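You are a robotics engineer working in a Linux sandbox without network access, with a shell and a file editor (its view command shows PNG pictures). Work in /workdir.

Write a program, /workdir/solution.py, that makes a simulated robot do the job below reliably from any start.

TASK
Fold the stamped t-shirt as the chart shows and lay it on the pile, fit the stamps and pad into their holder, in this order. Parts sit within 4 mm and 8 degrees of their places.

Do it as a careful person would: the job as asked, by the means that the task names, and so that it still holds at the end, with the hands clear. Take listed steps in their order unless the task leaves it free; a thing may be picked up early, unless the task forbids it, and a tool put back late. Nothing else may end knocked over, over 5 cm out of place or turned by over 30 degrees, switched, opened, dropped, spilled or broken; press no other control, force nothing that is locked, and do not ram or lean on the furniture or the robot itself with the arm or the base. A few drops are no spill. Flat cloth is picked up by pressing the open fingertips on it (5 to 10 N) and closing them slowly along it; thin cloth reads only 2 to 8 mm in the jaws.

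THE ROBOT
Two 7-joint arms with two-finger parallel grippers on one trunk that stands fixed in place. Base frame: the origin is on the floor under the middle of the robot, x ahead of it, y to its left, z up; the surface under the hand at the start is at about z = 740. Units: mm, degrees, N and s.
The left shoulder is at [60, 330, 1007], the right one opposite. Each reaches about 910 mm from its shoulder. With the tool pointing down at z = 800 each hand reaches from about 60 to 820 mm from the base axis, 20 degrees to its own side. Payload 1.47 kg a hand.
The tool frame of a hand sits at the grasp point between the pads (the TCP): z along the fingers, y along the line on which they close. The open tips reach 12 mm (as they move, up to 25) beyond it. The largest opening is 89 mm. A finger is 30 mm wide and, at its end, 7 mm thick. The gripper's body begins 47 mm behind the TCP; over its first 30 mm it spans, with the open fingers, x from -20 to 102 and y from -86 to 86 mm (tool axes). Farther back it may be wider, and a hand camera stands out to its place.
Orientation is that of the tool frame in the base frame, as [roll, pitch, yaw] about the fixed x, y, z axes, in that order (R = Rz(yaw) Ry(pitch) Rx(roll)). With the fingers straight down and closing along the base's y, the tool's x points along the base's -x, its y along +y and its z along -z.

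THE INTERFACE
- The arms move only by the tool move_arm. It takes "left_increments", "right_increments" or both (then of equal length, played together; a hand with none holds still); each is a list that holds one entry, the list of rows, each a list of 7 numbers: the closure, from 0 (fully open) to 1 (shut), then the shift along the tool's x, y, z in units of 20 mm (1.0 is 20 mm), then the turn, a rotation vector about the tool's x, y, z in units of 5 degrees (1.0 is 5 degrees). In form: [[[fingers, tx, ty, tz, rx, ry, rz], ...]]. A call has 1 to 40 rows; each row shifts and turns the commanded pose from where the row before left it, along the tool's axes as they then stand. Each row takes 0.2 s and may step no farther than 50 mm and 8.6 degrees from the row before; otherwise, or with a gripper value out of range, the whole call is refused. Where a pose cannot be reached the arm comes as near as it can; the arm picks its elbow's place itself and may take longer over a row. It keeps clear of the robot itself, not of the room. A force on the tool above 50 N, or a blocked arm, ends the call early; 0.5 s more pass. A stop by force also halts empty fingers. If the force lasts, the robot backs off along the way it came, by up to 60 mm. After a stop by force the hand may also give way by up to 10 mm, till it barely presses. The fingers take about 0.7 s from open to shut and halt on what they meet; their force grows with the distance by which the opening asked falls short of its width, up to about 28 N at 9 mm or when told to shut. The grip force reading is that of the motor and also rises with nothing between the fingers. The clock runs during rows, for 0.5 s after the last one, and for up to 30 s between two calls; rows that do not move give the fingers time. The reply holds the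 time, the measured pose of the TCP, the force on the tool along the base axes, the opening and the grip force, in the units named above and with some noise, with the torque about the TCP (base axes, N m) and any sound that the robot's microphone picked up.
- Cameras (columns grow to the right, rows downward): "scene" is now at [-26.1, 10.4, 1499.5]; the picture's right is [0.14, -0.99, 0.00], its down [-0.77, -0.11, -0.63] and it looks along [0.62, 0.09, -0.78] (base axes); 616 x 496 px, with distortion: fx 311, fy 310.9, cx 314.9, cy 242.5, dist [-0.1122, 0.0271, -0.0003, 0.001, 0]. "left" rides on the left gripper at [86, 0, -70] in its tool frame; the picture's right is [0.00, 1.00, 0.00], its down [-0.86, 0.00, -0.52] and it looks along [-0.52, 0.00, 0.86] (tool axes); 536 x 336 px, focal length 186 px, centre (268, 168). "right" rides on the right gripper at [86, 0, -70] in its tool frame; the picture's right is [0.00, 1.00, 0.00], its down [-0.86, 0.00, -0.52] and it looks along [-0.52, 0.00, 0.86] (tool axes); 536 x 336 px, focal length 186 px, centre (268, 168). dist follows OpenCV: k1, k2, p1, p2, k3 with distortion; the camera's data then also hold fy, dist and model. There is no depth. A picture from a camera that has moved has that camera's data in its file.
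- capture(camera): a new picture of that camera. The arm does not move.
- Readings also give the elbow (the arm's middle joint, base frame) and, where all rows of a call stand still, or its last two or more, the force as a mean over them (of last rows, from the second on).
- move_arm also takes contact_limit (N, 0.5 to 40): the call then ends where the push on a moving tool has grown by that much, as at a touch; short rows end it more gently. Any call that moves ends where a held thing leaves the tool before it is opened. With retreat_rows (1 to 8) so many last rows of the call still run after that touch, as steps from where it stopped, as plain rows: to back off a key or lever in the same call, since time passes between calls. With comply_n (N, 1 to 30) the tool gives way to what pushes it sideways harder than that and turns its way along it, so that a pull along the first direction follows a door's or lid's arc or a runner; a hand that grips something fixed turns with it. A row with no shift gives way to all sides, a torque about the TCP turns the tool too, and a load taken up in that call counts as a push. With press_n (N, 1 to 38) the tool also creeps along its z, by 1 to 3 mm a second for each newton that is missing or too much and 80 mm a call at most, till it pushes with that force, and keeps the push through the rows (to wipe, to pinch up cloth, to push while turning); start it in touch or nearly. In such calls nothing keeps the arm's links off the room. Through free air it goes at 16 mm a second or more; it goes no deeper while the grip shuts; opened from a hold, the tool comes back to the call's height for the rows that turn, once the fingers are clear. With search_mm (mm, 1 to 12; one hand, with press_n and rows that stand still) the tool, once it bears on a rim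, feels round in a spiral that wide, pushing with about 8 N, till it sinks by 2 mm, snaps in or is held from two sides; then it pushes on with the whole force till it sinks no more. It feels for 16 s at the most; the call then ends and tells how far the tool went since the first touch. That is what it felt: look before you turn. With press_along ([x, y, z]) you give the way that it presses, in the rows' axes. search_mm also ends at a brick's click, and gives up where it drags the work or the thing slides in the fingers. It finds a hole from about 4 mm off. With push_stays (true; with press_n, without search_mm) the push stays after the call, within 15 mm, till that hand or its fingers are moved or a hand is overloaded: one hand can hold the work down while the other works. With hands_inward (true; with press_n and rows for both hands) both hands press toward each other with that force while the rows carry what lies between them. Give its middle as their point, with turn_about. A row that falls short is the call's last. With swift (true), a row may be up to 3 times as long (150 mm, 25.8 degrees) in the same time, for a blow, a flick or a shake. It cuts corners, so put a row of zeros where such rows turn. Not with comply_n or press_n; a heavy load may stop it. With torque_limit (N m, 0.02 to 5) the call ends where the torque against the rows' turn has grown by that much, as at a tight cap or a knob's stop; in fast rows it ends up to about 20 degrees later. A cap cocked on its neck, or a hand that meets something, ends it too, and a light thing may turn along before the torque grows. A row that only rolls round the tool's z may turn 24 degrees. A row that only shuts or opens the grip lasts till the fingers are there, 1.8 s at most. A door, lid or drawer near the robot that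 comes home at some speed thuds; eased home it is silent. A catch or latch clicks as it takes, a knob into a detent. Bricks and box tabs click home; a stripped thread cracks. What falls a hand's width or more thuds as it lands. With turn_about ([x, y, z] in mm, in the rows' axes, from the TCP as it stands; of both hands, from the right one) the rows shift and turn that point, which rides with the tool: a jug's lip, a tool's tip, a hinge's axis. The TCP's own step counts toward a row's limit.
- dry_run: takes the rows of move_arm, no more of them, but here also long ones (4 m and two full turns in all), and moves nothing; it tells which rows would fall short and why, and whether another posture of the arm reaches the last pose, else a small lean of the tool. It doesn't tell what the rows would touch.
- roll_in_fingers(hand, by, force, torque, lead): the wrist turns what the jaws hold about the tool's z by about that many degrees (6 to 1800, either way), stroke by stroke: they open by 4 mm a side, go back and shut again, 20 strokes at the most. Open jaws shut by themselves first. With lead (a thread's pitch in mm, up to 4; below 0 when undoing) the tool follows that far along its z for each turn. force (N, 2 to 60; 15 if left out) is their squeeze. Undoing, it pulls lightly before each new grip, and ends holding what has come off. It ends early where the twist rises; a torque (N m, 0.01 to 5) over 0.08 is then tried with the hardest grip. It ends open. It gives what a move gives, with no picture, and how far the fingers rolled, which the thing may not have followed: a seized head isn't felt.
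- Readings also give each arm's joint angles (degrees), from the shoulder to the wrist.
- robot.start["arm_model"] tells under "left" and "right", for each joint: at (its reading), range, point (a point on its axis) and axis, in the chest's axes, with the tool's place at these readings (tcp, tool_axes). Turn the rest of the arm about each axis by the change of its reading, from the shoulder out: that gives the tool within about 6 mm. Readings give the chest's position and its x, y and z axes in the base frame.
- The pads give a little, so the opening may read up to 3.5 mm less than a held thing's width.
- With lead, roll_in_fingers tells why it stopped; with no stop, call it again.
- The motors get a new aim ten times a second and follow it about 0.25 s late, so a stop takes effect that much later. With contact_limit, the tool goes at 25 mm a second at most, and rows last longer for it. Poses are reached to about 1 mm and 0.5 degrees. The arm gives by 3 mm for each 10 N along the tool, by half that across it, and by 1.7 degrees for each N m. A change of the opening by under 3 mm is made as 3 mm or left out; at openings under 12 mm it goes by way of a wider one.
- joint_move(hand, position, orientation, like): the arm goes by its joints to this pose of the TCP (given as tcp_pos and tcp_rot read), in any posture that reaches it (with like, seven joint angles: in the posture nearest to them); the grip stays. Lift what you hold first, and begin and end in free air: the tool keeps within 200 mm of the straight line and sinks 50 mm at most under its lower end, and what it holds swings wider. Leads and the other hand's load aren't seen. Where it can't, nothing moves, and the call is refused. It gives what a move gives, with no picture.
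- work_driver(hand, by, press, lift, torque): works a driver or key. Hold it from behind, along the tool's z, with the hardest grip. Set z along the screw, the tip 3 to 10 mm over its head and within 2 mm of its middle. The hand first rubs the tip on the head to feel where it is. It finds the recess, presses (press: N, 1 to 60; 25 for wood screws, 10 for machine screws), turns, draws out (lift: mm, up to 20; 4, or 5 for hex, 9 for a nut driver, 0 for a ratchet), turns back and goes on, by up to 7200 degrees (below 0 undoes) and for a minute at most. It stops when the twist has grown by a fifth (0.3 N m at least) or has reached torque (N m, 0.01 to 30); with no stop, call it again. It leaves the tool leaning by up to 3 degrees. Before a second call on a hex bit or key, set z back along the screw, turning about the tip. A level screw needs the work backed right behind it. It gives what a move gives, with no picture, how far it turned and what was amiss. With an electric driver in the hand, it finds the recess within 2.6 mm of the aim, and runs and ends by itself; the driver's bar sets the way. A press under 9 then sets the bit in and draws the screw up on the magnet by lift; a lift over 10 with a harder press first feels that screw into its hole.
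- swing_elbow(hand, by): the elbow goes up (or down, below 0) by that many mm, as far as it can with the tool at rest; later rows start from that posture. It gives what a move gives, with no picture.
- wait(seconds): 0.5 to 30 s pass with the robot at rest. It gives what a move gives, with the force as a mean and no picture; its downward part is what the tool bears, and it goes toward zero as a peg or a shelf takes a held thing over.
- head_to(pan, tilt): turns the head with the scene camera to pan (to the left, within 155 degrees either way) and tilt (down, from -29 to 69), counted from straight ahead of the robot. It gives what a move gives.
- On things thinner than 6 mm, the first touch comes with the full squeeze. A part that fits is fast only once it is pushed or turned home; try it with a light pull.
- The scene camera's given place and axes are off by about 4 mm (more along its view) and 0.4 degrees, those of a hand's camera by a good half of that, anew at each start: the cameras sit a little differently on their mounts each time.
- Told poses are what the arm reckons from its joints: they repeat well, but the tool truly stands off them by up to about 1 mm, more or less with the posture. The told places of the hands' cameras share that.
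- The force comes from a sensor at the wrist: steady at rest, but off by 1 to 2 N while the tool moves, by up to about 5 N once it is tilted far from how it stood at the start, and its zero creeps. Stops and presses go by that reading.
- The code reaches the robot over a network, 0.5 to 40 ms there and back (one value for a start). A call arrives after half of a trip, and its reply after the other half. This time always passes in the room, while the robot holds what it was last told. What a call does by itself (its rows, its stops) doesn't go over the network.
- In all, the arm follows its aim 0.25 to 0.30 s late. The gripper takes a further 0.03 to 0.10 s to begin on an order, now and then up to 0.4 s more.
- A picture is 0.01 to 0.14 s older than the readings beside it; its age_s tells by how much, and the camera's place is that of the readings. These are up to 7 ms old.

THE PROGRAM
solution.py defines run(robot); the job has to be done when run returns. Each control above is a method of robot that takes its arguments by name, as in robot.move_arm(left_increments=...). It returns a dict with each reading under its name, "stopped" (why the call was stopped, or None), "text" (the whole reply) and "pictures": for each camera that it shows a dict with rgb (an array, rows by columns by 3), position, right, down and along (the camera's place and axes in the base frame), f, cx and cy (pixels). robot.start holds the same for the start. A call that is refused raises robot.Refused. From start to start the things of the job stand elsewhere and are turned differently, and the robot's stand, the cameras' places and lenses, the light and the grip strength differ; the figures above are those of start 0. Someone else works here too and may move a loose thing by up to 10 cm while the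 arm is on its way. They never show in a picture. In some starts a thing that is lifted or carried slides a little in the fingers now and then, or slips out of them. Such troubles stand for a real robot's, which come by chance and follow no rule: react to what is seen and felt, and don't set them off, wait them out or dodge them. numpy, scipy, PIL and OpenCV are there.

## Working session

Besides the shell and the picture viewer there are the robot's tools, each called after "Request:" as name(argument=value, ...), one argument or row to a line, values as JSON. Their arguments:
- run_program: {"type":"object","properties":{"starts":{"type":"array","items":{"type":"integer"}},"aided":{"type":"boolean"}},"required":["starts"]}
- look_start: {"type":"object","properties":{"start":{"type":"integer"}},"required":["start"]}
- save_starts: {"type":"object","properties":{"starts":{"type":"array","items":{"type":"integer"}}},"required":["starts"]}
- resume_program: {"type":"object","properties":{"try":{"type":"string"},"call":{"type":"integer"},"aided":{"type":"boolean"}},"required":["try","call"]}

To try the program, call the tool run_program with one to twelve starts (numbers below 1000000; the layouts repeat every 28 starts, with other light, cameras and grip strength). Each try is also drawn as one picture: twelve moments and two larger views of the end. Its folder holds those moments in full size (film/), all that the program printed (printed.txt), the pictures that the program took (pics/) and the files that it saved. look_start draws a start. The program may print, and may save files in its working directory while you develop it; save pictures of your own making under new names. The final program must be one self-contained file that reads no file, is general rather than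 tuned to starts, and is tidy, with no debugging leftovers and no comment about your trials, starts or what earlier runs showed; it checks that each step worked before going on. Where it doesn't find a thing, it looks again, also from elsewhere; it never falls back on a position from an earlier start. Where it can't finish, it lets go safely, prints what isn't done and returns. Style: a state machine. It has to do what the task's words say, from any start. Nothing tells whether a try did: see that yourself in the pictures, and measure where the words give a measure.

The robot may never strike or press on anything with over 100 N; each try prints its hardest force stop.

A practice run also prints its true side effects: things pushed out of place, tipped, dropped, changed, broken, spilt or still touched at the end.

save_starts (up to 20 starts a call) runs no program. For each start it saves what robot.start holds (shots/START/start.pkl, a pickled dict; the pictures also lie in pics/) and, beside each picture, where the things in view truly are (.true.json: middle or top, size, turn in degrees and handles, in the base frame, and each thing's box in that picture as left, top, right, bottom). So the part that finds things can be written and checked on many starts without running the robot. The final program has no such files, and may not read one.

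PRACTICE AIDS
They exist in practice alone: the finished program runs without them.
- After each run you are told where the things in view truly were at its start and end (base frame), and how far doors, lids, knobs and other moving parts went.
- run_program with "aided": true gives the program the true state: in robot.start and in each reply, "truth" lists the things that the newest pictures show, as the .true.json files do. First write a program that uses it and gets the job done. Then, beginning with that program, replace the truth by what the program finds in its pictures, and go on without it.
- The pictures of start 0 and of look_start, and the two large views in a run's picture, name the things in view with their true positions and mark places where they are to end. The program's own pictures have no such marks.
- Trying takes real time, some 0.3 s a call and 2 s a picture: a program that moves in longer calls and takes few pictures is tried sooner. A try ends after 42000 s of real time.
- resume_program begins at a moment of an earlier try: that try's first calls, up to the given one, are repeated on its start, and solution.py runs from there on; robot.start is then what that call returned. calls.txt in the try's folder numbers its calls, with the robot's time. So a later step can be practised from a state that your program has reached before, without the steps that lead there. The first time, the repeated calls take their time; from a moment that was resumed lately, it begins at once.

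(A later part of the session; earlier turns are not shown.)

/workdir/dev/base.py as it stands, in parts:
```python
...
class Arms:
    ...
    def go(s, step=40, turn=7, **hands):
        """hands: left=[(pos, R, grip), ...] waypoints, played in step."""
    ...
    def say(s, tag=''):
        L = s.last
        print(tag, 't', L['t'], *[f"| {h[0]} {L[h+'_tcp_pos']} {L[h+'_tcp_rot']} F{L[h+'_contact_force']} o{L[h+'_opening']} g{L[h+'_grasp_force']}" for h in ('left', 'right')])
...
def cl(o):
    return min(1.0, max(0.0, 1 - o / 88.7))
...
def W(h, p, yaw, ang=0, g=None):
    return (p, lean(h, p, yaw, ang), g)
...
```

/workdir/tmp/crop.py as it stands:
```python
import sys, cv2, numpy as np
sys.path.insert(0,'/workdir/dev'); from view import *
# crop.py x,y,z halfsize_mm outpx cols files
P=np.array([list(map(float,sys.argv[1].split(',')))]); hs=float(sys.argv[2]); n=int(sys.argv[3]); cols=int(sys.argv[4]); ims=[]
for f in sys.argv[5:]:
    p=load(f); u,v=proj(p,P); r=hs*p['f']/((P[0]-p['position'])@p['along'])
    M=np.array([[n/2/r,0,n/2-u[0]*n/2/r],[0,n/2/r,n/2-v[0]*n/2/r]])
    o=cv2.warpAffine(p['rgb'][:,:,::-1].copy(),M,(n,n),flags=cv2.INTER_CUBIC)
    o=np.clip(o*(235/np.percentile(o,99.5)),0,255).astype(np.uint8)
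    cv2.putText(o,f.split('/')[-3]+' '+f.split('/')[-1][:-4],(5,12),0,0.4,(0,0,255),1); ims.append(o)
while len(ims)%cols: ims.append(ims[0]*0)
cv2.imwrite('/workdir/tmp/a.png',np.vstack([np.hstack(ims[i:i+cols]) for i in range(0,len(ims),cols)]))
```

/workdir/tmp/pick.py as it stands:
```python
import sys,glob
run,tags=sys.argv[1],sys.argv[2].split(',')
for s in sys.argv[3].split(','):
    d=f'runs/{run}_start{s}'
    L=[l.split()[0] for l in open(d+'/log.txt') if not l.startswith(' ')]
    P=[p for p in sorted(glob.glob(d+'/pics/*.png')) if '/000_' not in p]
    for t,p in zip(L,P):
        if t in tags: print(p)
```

View /workdir/tmp/a.png

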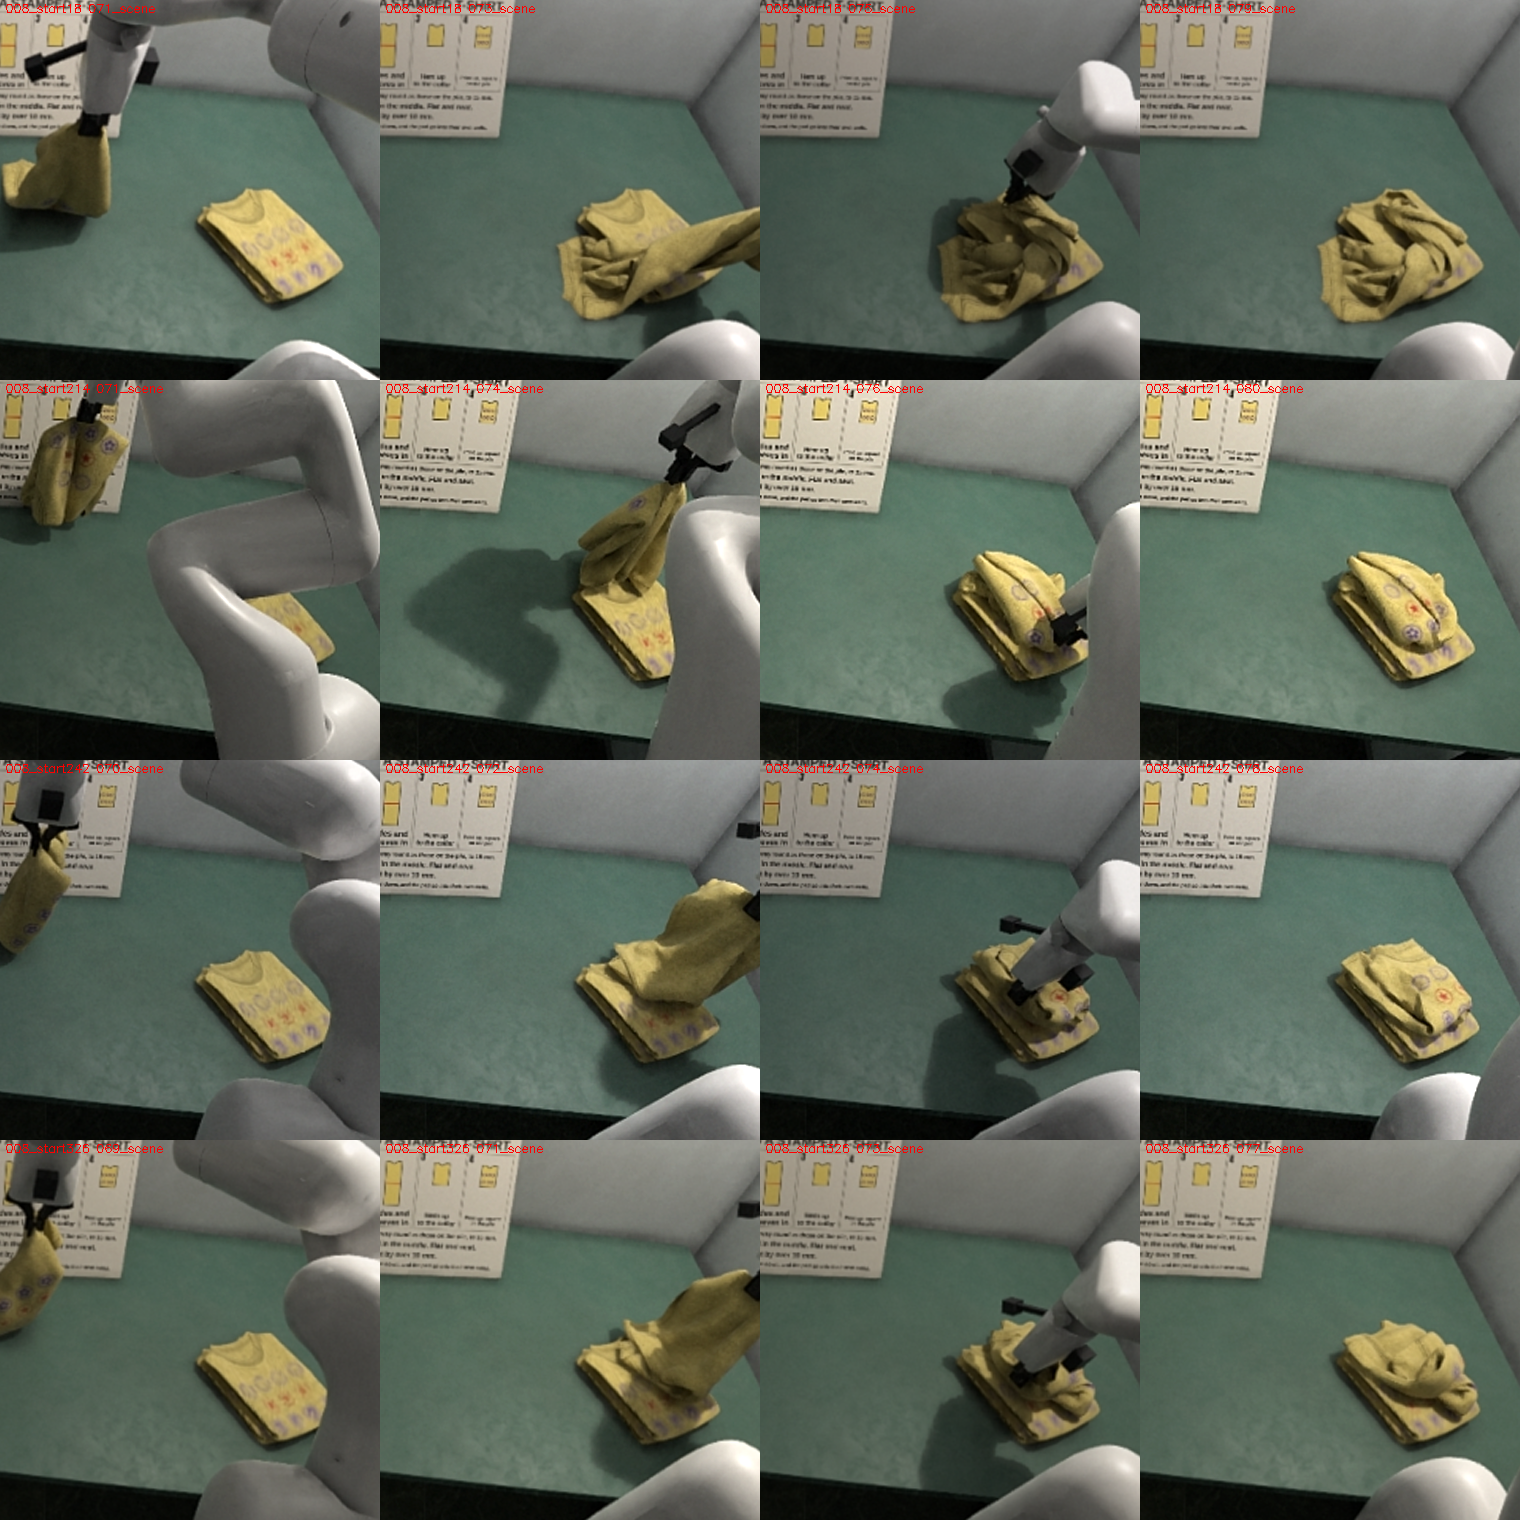

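```bash
cd /workdir
cat runs/008_start46/printed.txt runs/008_start130/printed.txt runs/008_start158/printed.txt | cut -c1-200; grep -h "^hem\|^laid" runs/008_start74/log.txt | cut -c1-220
cat > dev/e5.py <<'E'
def run(robot):
    A = Arms(robot); G = dict(step=48, turn=8.3)
    A.go(right=[W('right', [460, -420, 1000], -61, 0, cl(70)), W('right', [470, -440, 790], -61, 0)], left=[W('left', [560, 290, 1000], 90, 0, 1.0), W('left', [560, 290, 771], 90)], **G)
    A.go(right=W('right', [470, -440, 769], -61), **G); A.say()
    A.go(right=W('right', [499, -492, 769], -61), contact_limit=12); A.say()
    A.go(left=W('left', [640, 290, 771], 90), contact_limit=12); A.say()
    A.go(right=W('right', [460, -420, 1000], -61), left=W('left', [560, 290, 1000], 90), **G)
E
cat dev/base.py dev/e5.py > solution.py; python3 tmp/crop.py 640,-160,790 200 300 6 $(python3 tmp/pick.py 008 half-grip,half-held,half 130,158,298,242)
```

```text
laid t31.4 real1208 l[381, 231, 899] o40.4 F-0.2 r[382, -560, 901] o39.6 F0.2 | [[571, -120, 742], [694, 33, 741], [719, 46, 751], [694, -360, 759]] n[602.0, -182.0, 742.0] top788.0 open0.32 c[[569, -34, 748], [682, -383
hem t36.9 real1368 l[706, 12, 771] o6.4 F8.1 r[606, -130, 774] o4.8 F6.7 | [[591, -143, 741], [718, 29, 742], [734, 37, 748], [689, -357, 758]] n[603.0, -179.0, 742.0] top787.0 open0.28 c[[678, -381, 755], [700, -385, 75
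```

Request:
run_program(
  starts=[18],
  aided=true,
)

```text
start 18: the program ran to its end; ended at 14 s after 5 calls; force stops 0; side effects: none; picture: runs/009_start18/film.png
truly, at the start (base frame, mm): stamped t-shirt middle [615.0, -123.0, 766.0], its own corners (two of the hem, then the upper outer ends) [[629.0, -135.0, 741.0], [616.0, -70.0, 741.0], [607.0, -29.0, 745.0], [653.0, -214.0, 741.0]], the middle of its top edge [652.0, -14.0, 741.0], 24% lying open; stamp holder middle [682.0, 264.0, 748.0], turned -105.0 degrees; round fabric stamp middle [364.0, 393.0, 754.0], turned -43.0 degrees; square fabric stamp middle [495.0, 125.0, 754.0], turned 86.0 degrees; hexagon fabric stamp middle [408.0, 104.0, 754.0], turned -127.0 degrees; oblong fabric stamp middle [434.0, 208.0, 754.0], turned 48.0 degrees; fabric ink pad middle [411.0, 295.0, 751.0], turned 36.0 degrees; folding chart middle [864.0, -94.0, 873.0], turned -84.0 degrees
truly, at the end (base frame, mm): stamped t-shirt middle [615.0, -123.0, 766.0], its own corners (two of the hem, then the upper outer ends) [[629.0, -135.0, 741.0], [616.0, -70.0, 741.0], [607.0, -29.0, 745.0], [653.0, -214.0, 741.0]], the middle of its top edge [652.0, -14.0, 741.0], 24% lying open; stamp holder middle [707.0, 261.0, 748.0], turned -105.0 degrees; round fabric stamp middle [364.0, 393.0, 754.0], turned -43.0 degrees; square fabric stamp middle [495.0, 125.0, 754.0], turned 86.0 degrees; hexagon fabric stamp middle [408.0, 104.0, 754.0], turned -127.0 degrees; oblong fabric stamp middle [434.0, 208.0, 754.0], turned 48.0 degrees; fabric ink pad middle [411.0, 295.0, 751.0], turned 36.0 degrees; folded t-shirt middle [544.0, -595.0, 771.0], turned -61.0 degrees; folded t-shirt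 middle [550.0, -590.0, 750.0], turned -64.0 degrees
 t 4.7 | l [560.2, 289.9, 770.7] [179.9, -0.2, -90.1] F[-0.1, 0.1, 0.0] o0.0 g21.6 | r [470.2, -439.0, 768.9] [179.9, -0.1, 119.0] F[0.3, -0.4, 0.0] o69.9 g0.1
 t 7.7 | l [560.3, 290.0, 770.7] [179.9, -0.2, -90.1] F[-0.2, 0.1, 0.0] o0.0 g22.7 | r [498.9, -492.6, 769.1] [-179.9, 0.2, 119.0] F[0.1, 0.2, -0.5] o69.9 g0.1
 t 11.4 | l [639.3, 289.2, 771.7] [179.9, 0.3, -90.1] F[-2.5, -0.1, 3.7] o0.0 g22.9 | r [499.0, -492.5, 769.2] [-179.9, 0.3, 119.1] F[0.3, -0.3, -0.1] o69.9 g0.0
```

View /workdir/tmp/a.png

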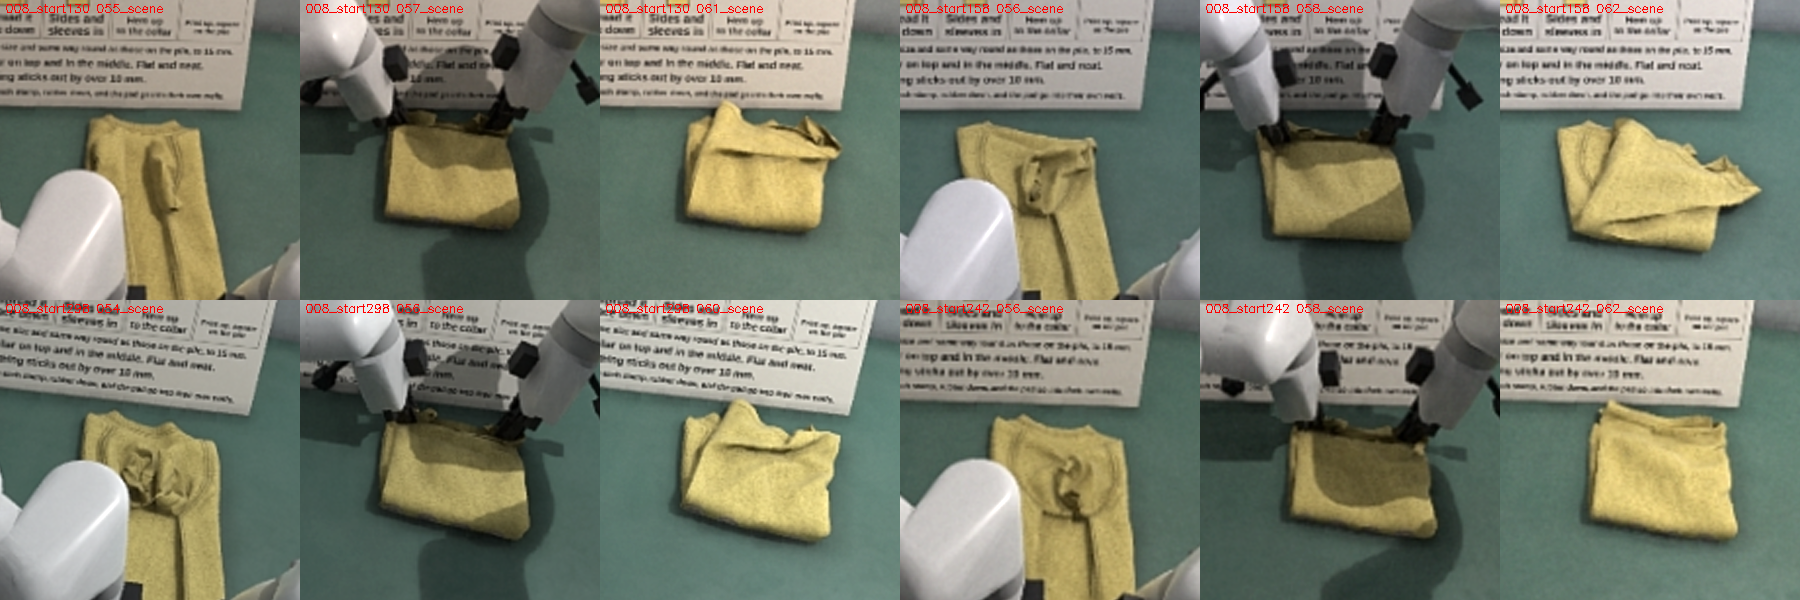

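```bash
cd /workdir && ls -la . dev tmp runs | head -150
```

```text
.:
total 44
drwxr-xr-x  8 agent agent 4096 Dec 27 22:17 .
drwxr-xr-x 22 root  root  4096 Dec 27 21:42 ..
drwxr-xr-x  2 agent agent 4096 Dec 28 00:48 dev
drwxr-xr-x  2 agent agent 4096 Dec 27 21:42 pics
drwxr-xr-x 22 agent agent 4096 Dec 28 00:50 runs
drwxr-xr-x 41 agent agent 4096 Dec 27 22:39 shots
-rw-r--r--  1 agent agent 7783 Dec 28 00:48 solution.py
drwxr-xr-x  3 agent agent 4096 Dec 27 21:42 start0
drwxr-xr-x  2 agent agent 4096 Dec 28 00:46 tmp

dev:
total 52
drwxr-xr-x 2 agent agent 4096 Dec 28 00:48 .
drwxr-xr-x 8 agent agent 4096 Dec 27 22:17 ..
-rw-r--r-- 1 agent agent 7223 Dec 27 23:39 base.py
-rw-r--r-- 1 agent agent 1005 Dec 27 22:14 e1.py
-rw-r--r-- 1 agent agent  648 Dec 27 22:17 e2.py
-rw-r--r-- 1 agent agent 2244 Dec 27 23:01 e3.py
-rw-r--r-- 1 agent agent 6546 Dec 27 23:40 e4.py
-rw-r--r-- 1 agent agent  560 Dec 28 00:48 e5.py
-rw-r--r-- 1 agent agent 1939 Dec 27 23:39 fake.py
-rw-r--r-- 1 agent agent 1511 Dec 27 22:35 ik.py
-rw-r--r-- 1 agent agent 1726 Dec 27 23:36 view.py

runs:
total 88
drwxr-xr-x 22 agent agent 4096 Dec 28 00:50 .
drwxr-xr-x  8 agent agent 4096 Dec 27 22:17 ..
drwxr-xr-x  3 agent agent 4096 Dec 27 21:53 002_start1
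drwxr-xr-x  4 agent agent 4096 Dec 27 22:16 004_start1
drwxr-xr-x  4 agent agent 4096 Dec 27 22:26 005_start1
drwxr-xr-x  4 agent agent 4096 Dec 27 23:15 007_start102
drwxr-xr-x  4 agent agent 4096 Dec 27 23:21 007_start18
drwxr-xr-x  4 agent agent 4096 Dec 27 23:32 007_start46
drwxr-xr-x  4 agent agent 4096 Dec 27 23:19 007_start74
drwxr-xr-x  4 agent agent 4096 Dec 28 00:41 008_start102
drwxr-xr-x  4 agent agent 4096 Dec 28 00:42 008_start130
drwxr-xr-x  4 agent agent 4096 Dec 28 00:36 008_start158
drwxr-xr-x  4 agent agent 4096 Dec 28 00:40 008_start18
drwxr-xr-x  4 agent agent 4096 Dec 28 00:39 008_start186
drwxr-xr-x  4 agent agent 4096 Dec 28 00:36 008_start214
drwxr-xr-x  4 agent agent 4096 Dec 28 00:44 008_start242
drwxr-xr-x  4 agent agent 4096 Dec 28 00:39 008_start270
drwxr-xr-x  4 agent agent 4096 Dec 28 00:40 008_start298
drwxr-xr-x  4 agent agent 4096 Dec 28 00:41 008_start326
drwxr-xr-x  4 agent agent 4096 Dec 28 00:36 008_start46
drwxr-xr-x  4 agent agent 4096 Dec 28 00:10 008_start74
drwxr-xr-x  4 agent agent 4096 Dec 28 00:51 009_start18

tmp:
total 13004
drwxr-xr-x 2 agent agent    4096 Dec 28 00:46 .
drwxr-xr-x 8 agent agent    4096 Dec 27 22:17 ..
-rw-r--r-- 1 agent agent 1496259 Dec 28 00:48 a.png
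-rw-r--r-- 1 agent agent     817 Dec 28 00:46 crop.py
-rw-r--r-- 1 agent agent 2582575 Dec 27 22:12 m0.png
-rw-r--r-- 1 agent agent 2563054 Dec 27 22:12 m12.png
-rw-r--r-- 1 agent agent 2448180 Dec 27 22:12 m18.png
-rw-r--r-- 1 agent agent 1674222 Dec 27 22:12 m24.png
-rw-r--r-- 1 agent agent 2507306 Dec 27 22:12 m6.png
-rw-r--r-- 1 agent agent     953 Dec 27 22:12 mont.py
-rw-r--r-- 1 agent agent     326 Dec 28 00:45 pick.py
-rw-r--r-- 1 agent agent     666 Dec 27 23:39 t.py
-rw-r--r-- 1 agent agent     560 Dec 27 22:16 tile.py
-rw-r--r-- 1 agent agent    1438 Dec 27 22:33 top.py
```

```bash
cd /workdir && cat dev/base.py && cat dev/e4.py
```

```text
import math, time
import numpy as np
import cv2
from scipy.spatial.transform import Rotation as Rot

def rpy(r):
    return Rot.from_euler('xyz', r, degrees=True).as_matrix()

def down(yaw=0.0, tilt=0.0):
    """Fingers down; yaw 0 closes along base y with the camera toward the robot; tilt swings the fingers forward."""
    return (Rot.from_euler('z', yaw, degrees=True) * Rot.from_euler('y', 180 - tilt, degrees=True)).as_matrix()

class Arms:
    def __init__(s, robot):
        s.r = robot
        s.last = robot.start
        s.grip = {h: max(0.0, min(1.0, 1 - robot.start[h + '_opening'] / 88.7)) for h in ('left', 'right')}
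        for h in s.grip:
            if s.grip[h] > 0.85: s.grip[h] = 1.0
    def pose(s, h):
        return np.array(s.last[h + '_tcp_pos'], float), rpy(s.last[h + '_tcp_rot'])
    def rows(s, h, pts):
        p, R = s.pose(h)
        out = []
        for q, Q, g in pts:
            d = R.T @ (q - p) / 20
            w = Rot.from_matrix(R.T @ Q).as_rotvec(degrees=True) / 5
            out.append([float(g), *map(float, d), *map(float, w)])
            p, R = q, Q
        return out
    def line(s, p, R, q, Q, g, n):
        w = Rot.from_matrix(R.T @ Q).as_rotvec()
        return [(p + (q - p) * (i / n), R @ Rot.from_rotvec(w * i / n).as_matrix(), g) for i in range(1, n + 1)]
    def play(s, paths, **kw):
        n = max(len(v) for v in paths.values())
        for v in paths.values():
            v += [v[-1]] * (n - len(v))
        for i in range(0, n, 40):
            args = {h + '_increments': [s.rows(h, v[i:i + 40])] for h, v in paths.items()}
            s.last = s.r.move_arm(**args, **kw)
            for h, v in paths.items():
                s.grip[h] = v[min(i + 39, n - 1)][2]
            if s.last['stopped']:
                print('stopped:', s.last['stopped'])
                break
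        return s.last
    def go(s, step=40, turn=7, **hands):
        """hands: left=[(pos, R, grip), ...] waypoints, played in step."""
        kw = {k: hands.pop(k) for k in list(hands) if k not in ('left', 'right')}
        hands = {h: (v if isinstance(v, list) else [v]) for h, v in hands.items()}
        cur = {h: s.pose(h) for h in hands}
        paths = {h: [] for h in hands}
        for k in range(max(len(v) for v in hands.values())):
            n = 1; tg = {}
            for h, v in hands.items():
                w = tuple(v[min(k, len(v) - 1)]) + (None, None)
                p, R = cur[h]
                q = p if w[0] is None else np.array(w[0], float)
                Q = R if w[1] is None else w[1]
                g = (paths[h][-1][2] if paths[h] else s.grip[h]) if w[2] is None else w[2]
                tg[h] = (q, Q, g)
                n = max(n, math.ceil(np.linalg.norm(q - p) / step), math.ceil(np.degrees(Rot.from_matrix(R.T @ Q).magnitude()) / turn))
            for h in hands:
                paths[h] += s.line(*cur[h], *tg[h], n)
                cur[h] = tg[h][:2]
        return s.play(paths, **kw)
    def say(s, tag=''):
        L = s.last
        print(tag, 't', L['t'], *[f"| {h[0]} {L[h+'_tcp_pos']} {L[h+'_tcp_rot']} F{L[h+'_contact_force']} o{L[h+'_opening']} g{L[h+'_grasp_force']}" for h in ('left', 'right')])
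    def truth(s, name, rep=None):
        return [t for t in ((rep or s.last).get('truth') or []) if name in t['name']]

def tip(o):
    return 12 + 55 * math.cos(math.asin((o / 2 - 8.9) / 55)) - 42.04
def cl(o):
    return min(1.0, max(0.0, 1 - o / 88.7))
def shirt(A, rep=None):
    for t in A.truth('stamped', rep):
        print('   shirt', {k: t[k] for k in ('centre', 'own_corners', 'neck', 'top_z', 'lies_open') if k in t})
def snap(A, cam='scene'):
    r = A.r.capture(camera=cam); shirt(A, r); return r
def pinch(A, h, o0, n=8, force=7):
    rows = [[cl(o0)] + [0] * 6] * 3 + [[cl(o0 * (1 - i / n))] + [0] * 6 for i in range(1, n + 1)] + [[1] + [0] * 6]
    A.last = A.r.move_arm(**{h + '_increments': [rows]}, press_n=force); A.grip[h] = 1.0


SH = {'left': np.array([60., 330]), 'right': np.array([60., -330])}
def lean(h, p, yaw, ang):
    d = np.array(p[:2], float) - SH[h]; d /= np.linalg.norm(d)
    return Rot.from_rotvec(np.array([-d[1], d[0], 0]) * -np.radians(ang)).as_matrix() @ down(yaw)
def W(h, p, yaw, ang=0, g=None):
    return (p, lean(h, p, yaw, ang), g)
def shake(A, hands, d, n):
    paths = {}
    for h in hands:
        p, R = A.pose(h)
        paths[h] = [(p + np.array(d) * k, R, A.grip[h]) for k in [1, 0] * n] + [(p, R, A.grip[h])] * 2
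    A.play(paths, swift=True)
def grab(A, h, xy, yaw, o0=45, z0=800, ang=0, z1=750, above=True):
    pts = [W(h, [*xy, 900], yaw, ang, cl(o0))] if above else []
    A.go(**{h: pts + [W(h, [*xy, z0], yaw, ang, cl(o0))]}, step=48, turn=8.3)
    A.go(**{h: W(h, [*xy, z1], yaw, ang)}, contact_limit=5); A.say('touch')
    pinch(A, h, o0, n=5)

KEYS = {327.7: 0, 343.3: 1, 287.2: 2, 359.7: 3, 366.0: 4, 337.1: 5, 364.8: 6, 285.3: 7, 310.7: 8, 352.6: 9, 356.3: 10, 304.1: 11}
def unit(v): v = np.array(v, float); return v / np.linalg.norm(v)
def ang(v): return math.degrees(math.atan2(v[1], v[0]))
def tilt(R, toward, deg):
    """Lean the hand's body toward a horizontal direction."""
    d = unit(toward[:2]); return Rot.from_rotvec(np.array([-d[1], d[0], 0]) * np.radians(deg)).as_matrix() @ R
def at(tipp, R, o=4): return np.array(tipp, float) - R[:, 2] * tip(o)
def need(h, tipp, R):
    """Lean outward as far as the reach needs."""
    s = np.r_[SH[h], 1007]
    for a in range(0, 75, 3):
        Q = tilt(R, SH[h] - np.array(tipp[:2]), a); z = Q[:, 2]
        w = at(tipp, Q) - 247 * z - s; rad = w - (w @ z) * z
        if np.linalg.norm(w - 76 * unit(rad)) < 628: break
    return Q
def TP(h, tipp, R, g=None):
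    Q = need(h, tipp, R); return (at(tipp, Q), Q, g)
def yawnow(A, h):
    R = A.pose(h)[1]; return ang([R[1, 1], -R[0, 1]])
def turn_to(h, y0, y1):
    lo, hi = (-25, 325) if h == 'left' else (-325, 25)
    w = lambda y: (y - lo) % 360 + lo
    return w(y0), w(y1)
def pinch2(A, plan, o0=40, force=7, n=4, zhover=800, zlow=750):
    """plan: hand -> (anchor point xy, direction from the anchored finger to the other, R)"""
    way = {}
    for h, (p, d, R) in plan.items():
        c = np.array(p) + unit(d) * o0 / 2
        way[h] = [(at([*c, zhover], R, o0), R, cl(o0)), (at([*c, zlow], R, o0), R, cl(o0))]
    A.go(step=48, turn=8.3, **way)
    args = {}
    for h, (p, d, R) in plan.items():
        s = R.T @ np.r_[-unit(d), 0] * (o0 / 2 - 2) / n / 20
        args[h + '_increments'] = [[[cl(o0)] + [0] * 6] * 4 + [[cl(o0 * (1 - i / n)), *map(float, s), 0, 0, 0] for i in range(1, n + 1)] + [[1] + [0] * 6]]
        A.grip[h] = 1.0
    A.last = A.r.move_arm(**args, press_n=force)
def brief(A, tag, t0, cam='scene'):
    r = A.r.capture(camera=cam); L = A.last; t = A.truth('stamped', r)
    t = t[0] if t else {}
    open('log.txt', 'a').write(f"{tag} t{L['t']} real{time.time()-t0:.0f} " + ' '.join(f"{h[0]}{np.round(L[h+'_tcp_pos']).astype(int).tolist()} o{L[h+'_opening']} F{L[h+'_contact_force'][2]}" for h in ('left', 'right')) + f" | {np.array(t.get('own_corners', [])).astype(int).tolist()} n{t.get('neck')} top{t.get('top_z')} open{t.get('lies_open')} c{np.array(t.get('corners', [])).astype(int).tolist()}\n")
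    return t
def swing(A, h, p, y1, g=None):
    y0, y1 = turn_to(h, yawnow(A, h), y1); q = A.pose(h)[0]
    return [TP(h, q + (np.array(p) - q) * k / 4 - [0, 0, 24], down(y0 + (y1 - y0) * k / 4), g) for k in range(1, 5)]
def run(robot):
    try: main(robot)
    except robot.Refused as e: print('REFUSED', e)
def main(robot):
    A = Arms(robot); t0 = time.time()
    V = KEYS[robot.start['pictures']['scene']['f']]
    log = lambda tag, cam='scene': brief(A, tag, t0, cam)
    LR = ('left', 'right'); G = dict(step=48, turn=8.3)
    oc = np.array(A.truth('stamped')[0]['own_corners'])[:, :2]
    d = oc[3] - oc[2]; rot = ang(d) + 32.6
    Rz = Rot.from_euler('z', rot, degrees=True).as_matrix()[:2, :2]
    xy = oc[3] + Rz @ np.array([11, -2])
    A.go(left=W('left', [400, 150, 950], 90, 0, cl(45)), right=[W('right', [*xy, 900], rot, 0, cl(45)), W('right', [*xy, 776], rot)], **G)
    pinch(A, 'right', 45, n=4)
    A.go(right=[W('right', [*(xy - [20, 0]), 900], rot), W('right', [480, -60, 1235], -70, 20)], **G)
    A.go(right=W('right', [480, -330, 1020], -90, 0), step=35)
    b = np.array(log('rope')['own_corners'])[2][:2]
    A.go(left=[W('left', [*b, 830], 90), W('left', [*b, 773], 90)], **G); pinch(A, 'left', 45, n=4)
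    A.go(left=[W('left', [*b, 900], 90), W('left', [330, 50, 1170], 90)], right=[W('right', [470, -330, 1050], -90), W('right', [330, -365, 1170], -90)], **G); log('both')
    A.go(left=[W('left', [310, 50, 1100], 90), W('left', [700, 50, 780], 90, 12)], right=[W('right', [310, -365, 1100], -90), W('right', [700, -365, 780], -90, 0)], step=40)
    def away(g=0.55):
        A.go(**{h: [(None, None, g), (A.pose(h)[0] + [0, 0, 60], None, g)] for h in LR}, **G)
    def park():
        A.go(left=swing(A, 'left', [380, 230, 900], 120), right=swing(A, 'right', [380, -560, 900], -120), **G)
    away(); park()
    t = log('laid'); oc = np.array(t['own_corners'])[:, :2]
    hl, hr = sorted(oc[:2], key=lambda p: -p[1]); v = unit(hl - hr); u = np.array([v[1], -v[0]]); a = ang(u)
    pinch2(A, {'left': (hl + 25 * u - 18 * v, -u, down(a + 90)), 'right': (hr + 25 * u + 18 * v, -u, down(a - 90))}); log('hem')
    yc = -160; w = 135
    def both(pts, **kw):
        A.go(left=[TP('left', [x, yc + w, z], down(90)) for x, z in pts], right=[TP('right', [x, yc - w, z], down(-90)) for x, z in pts], **kw)
    if V % 3 == 0:
        both([(480, 900), (640, 1190), (745, 1190)], **G); log('hang')
        both([(745, 1140), (350, 760), (335, 752)], step=35)
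    elif V % 3 == 1:
        both([(480, 900), (640, 1190), (745, 1170)], **G)
        both([(600, 930), (350, 760), (335, 752)], **G)
    else:
        both([(480, 850), (750, 1050), (750, 1140)], **G); log('hang')
        both([(720, 1100), (350, 760), (335, 752)], step=35)
    away(); park()
    def frame(t):
        oc = np.array(t['own_corners'])[:, :2]
        hl, hr = sorted(oc[:2], key=lambda p: -p[1]); O = (hl + hr) / 2
        u = unit(np.array(t['neck'][:2]) - O); v = np.array([-u[1], u[0]])
        sl, sr = (oc[2], oc[3]) if (oc[2] - oc[3]) @ v > 0 else (oc[3], oc[2])
        return O, u, v, {1: hl, -1: hr}, {1: sl, -1: sr}, (np.array(t['neck'][:2]) - O) @ u
    t = log('flat'); O, u, v, H, S, L = frame(t); a = ang(u)
    open('log.txt', 'a').write(f"  L {L:.0f} sleeves {[(round((S[s]-O)@v), round((S[s]-O)@u)) for s in (1,-1)]}\n")
    if L < 370: return
    f = 90; lean_end = [0, 35][V // 3 % 2]
    for s in (1, -1):
        far, near = ('left', 'right') if s == 1 else ('right', 'left')
        pts = {near: H[s] + 20 * u - s * 25 * v, far: S[s] - 18 * u - s * 28 * v}
        yaw = {'left': a + 180, 'right': a - 180}; yaw[far] = a + (10 if far == 'left' else -10) * 0
        R = {h: down(yaw[h]) for h in LR}
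        A.go(**{h: swing(A, h, [*(pts[h] + (s * 40 * v if h == far else -s * 40 * v)), 860], yaw[h], cl(40)) for h in LR}, **G)
        pinch2(A, {h: (pts[h], s * v, R[h]) for h in LR}); log('side-grip', far)
        way = {}
        for h in LR:
            rho = s * (pts[h] - O) @ v - f; c = pts[h] - s * rho * v
            way[h] = [TP(h, [*(c + s * v * rho * math.cos(th)), 744 + 0.8 * rho * math.sin(th) + 10 * th / math.pi], tilt(R[h], -s * v, (h == near) * lean_end * th / math.pi)) for th in np.linspace(0, math.pi, 9)[1:]]
        A.go(**way, **G); log('side-held')
        away(cl(30)); park(); t = log('side')
        H2 = frame(t)[3]; S = frame(t)[4] if s == -1 else {1: S[1], -1: min(np.array(t['own_corners'])[2:, :2], key=lambda p: p[1])}; H[-1] = H2[-1]
    pts = {'left': O + 25 * u + 66 * v, 'right': O + 25 * u - 66 * v}
    R = {'left': tilt(down(a + 270), v, 12), 'right': tilt(down(a - 270), -v, 12)}
    A.go(**{h: swing(A, h, [*(pts[h] + (60 if h == 'left' else -60) * v), 860], a + (270 if h == 'left' else -270), cl(40)) for h in LR}, **G)
    pinch2(A, {h: (pts[h], -u, R[h]) for h in LR}, zlow=755); log('half-grip')
    rho = (L + 8) / 2 - 25
    A.go(**{h: [TP(h, [*(pts[h] + u * rho * (1 - math.cos(th))), 744 + 0.8 * rho * math.sin(th) + 18 * th / math.pi], tilt(R[h], u, lean_end * 0.5 * th / math.pi)) for th in np.linspace(0, math.pi, 13)[1:]] for h in LR}, **G); log('half-held')
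    away(cl(30)); park(); t = log('half')
    C = O + u * (L + 8) * 0.75
    P = np.array([527., -563]); pu = np.array([math.cos(math.radians(29)), math.sin(math.radians(29))]); pv = np.array([-pu[1], pu[0]])
    T = V // 4
    d, e, half = [(u, pu, 112), (-u, -pu, 112), (-v, pv, 92)][T]
    y0 = [a - 90, a - 270, a][T]; y1 = [ang(pu) - 270, ang(pu) - 90, ang(pu) - 40 * 0 - 0][T]
    if T == 2: y0, y1 = a - 180, ang(pu) - 180
    g = C + d * (half - [45, 35, 35][T])
    A.go(right=swing(A, 'right', [*g, 860], y0, cl(60)), **G)
    pinch2(A, {'right': (g, d, down(y0))}, o0=60, zlow=762, n=5); log('carry-grip', 'right')
    ln = 2 * half - 35
    A.go(right=[TP('right', [*(g - d * ln * (1 - math.cos(th))), 750 + (ln + 15) * math.sin(th)], down(y0)) for th in np.linspace(0, math.pi / 2, 7)[1:]], **G)
    q = A.pose('right')[0]; q[2] += 60; A.go(right=TP('right', q - [0, 0, 24], down(y0)), **G); log('carry-hang')
    st = P - e * (half + 5)
    A.go(right=swing(A, 'right', [*st, q[2]], y1), step=30, turn=8.3); log('carry-over')
    A.go(right=[TP('right', [*(st + e * ln * math.sin(th)), 797 + (ln - 12) * math.cos(th) * (1 - 0.25 * math.sin(2 * th))], down(y1)) for th in np.linspace(0, math.pi / 2, 10)], **G); log('carry-down')
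    A.go(right=[(None, None, cl(45)), (A.pose('right')[0] + [0, 0, 170], None, cl(45))], **G); log('done', 'right')
    A.go(right=([300, -650, 1000], None), **G); log('end')
```

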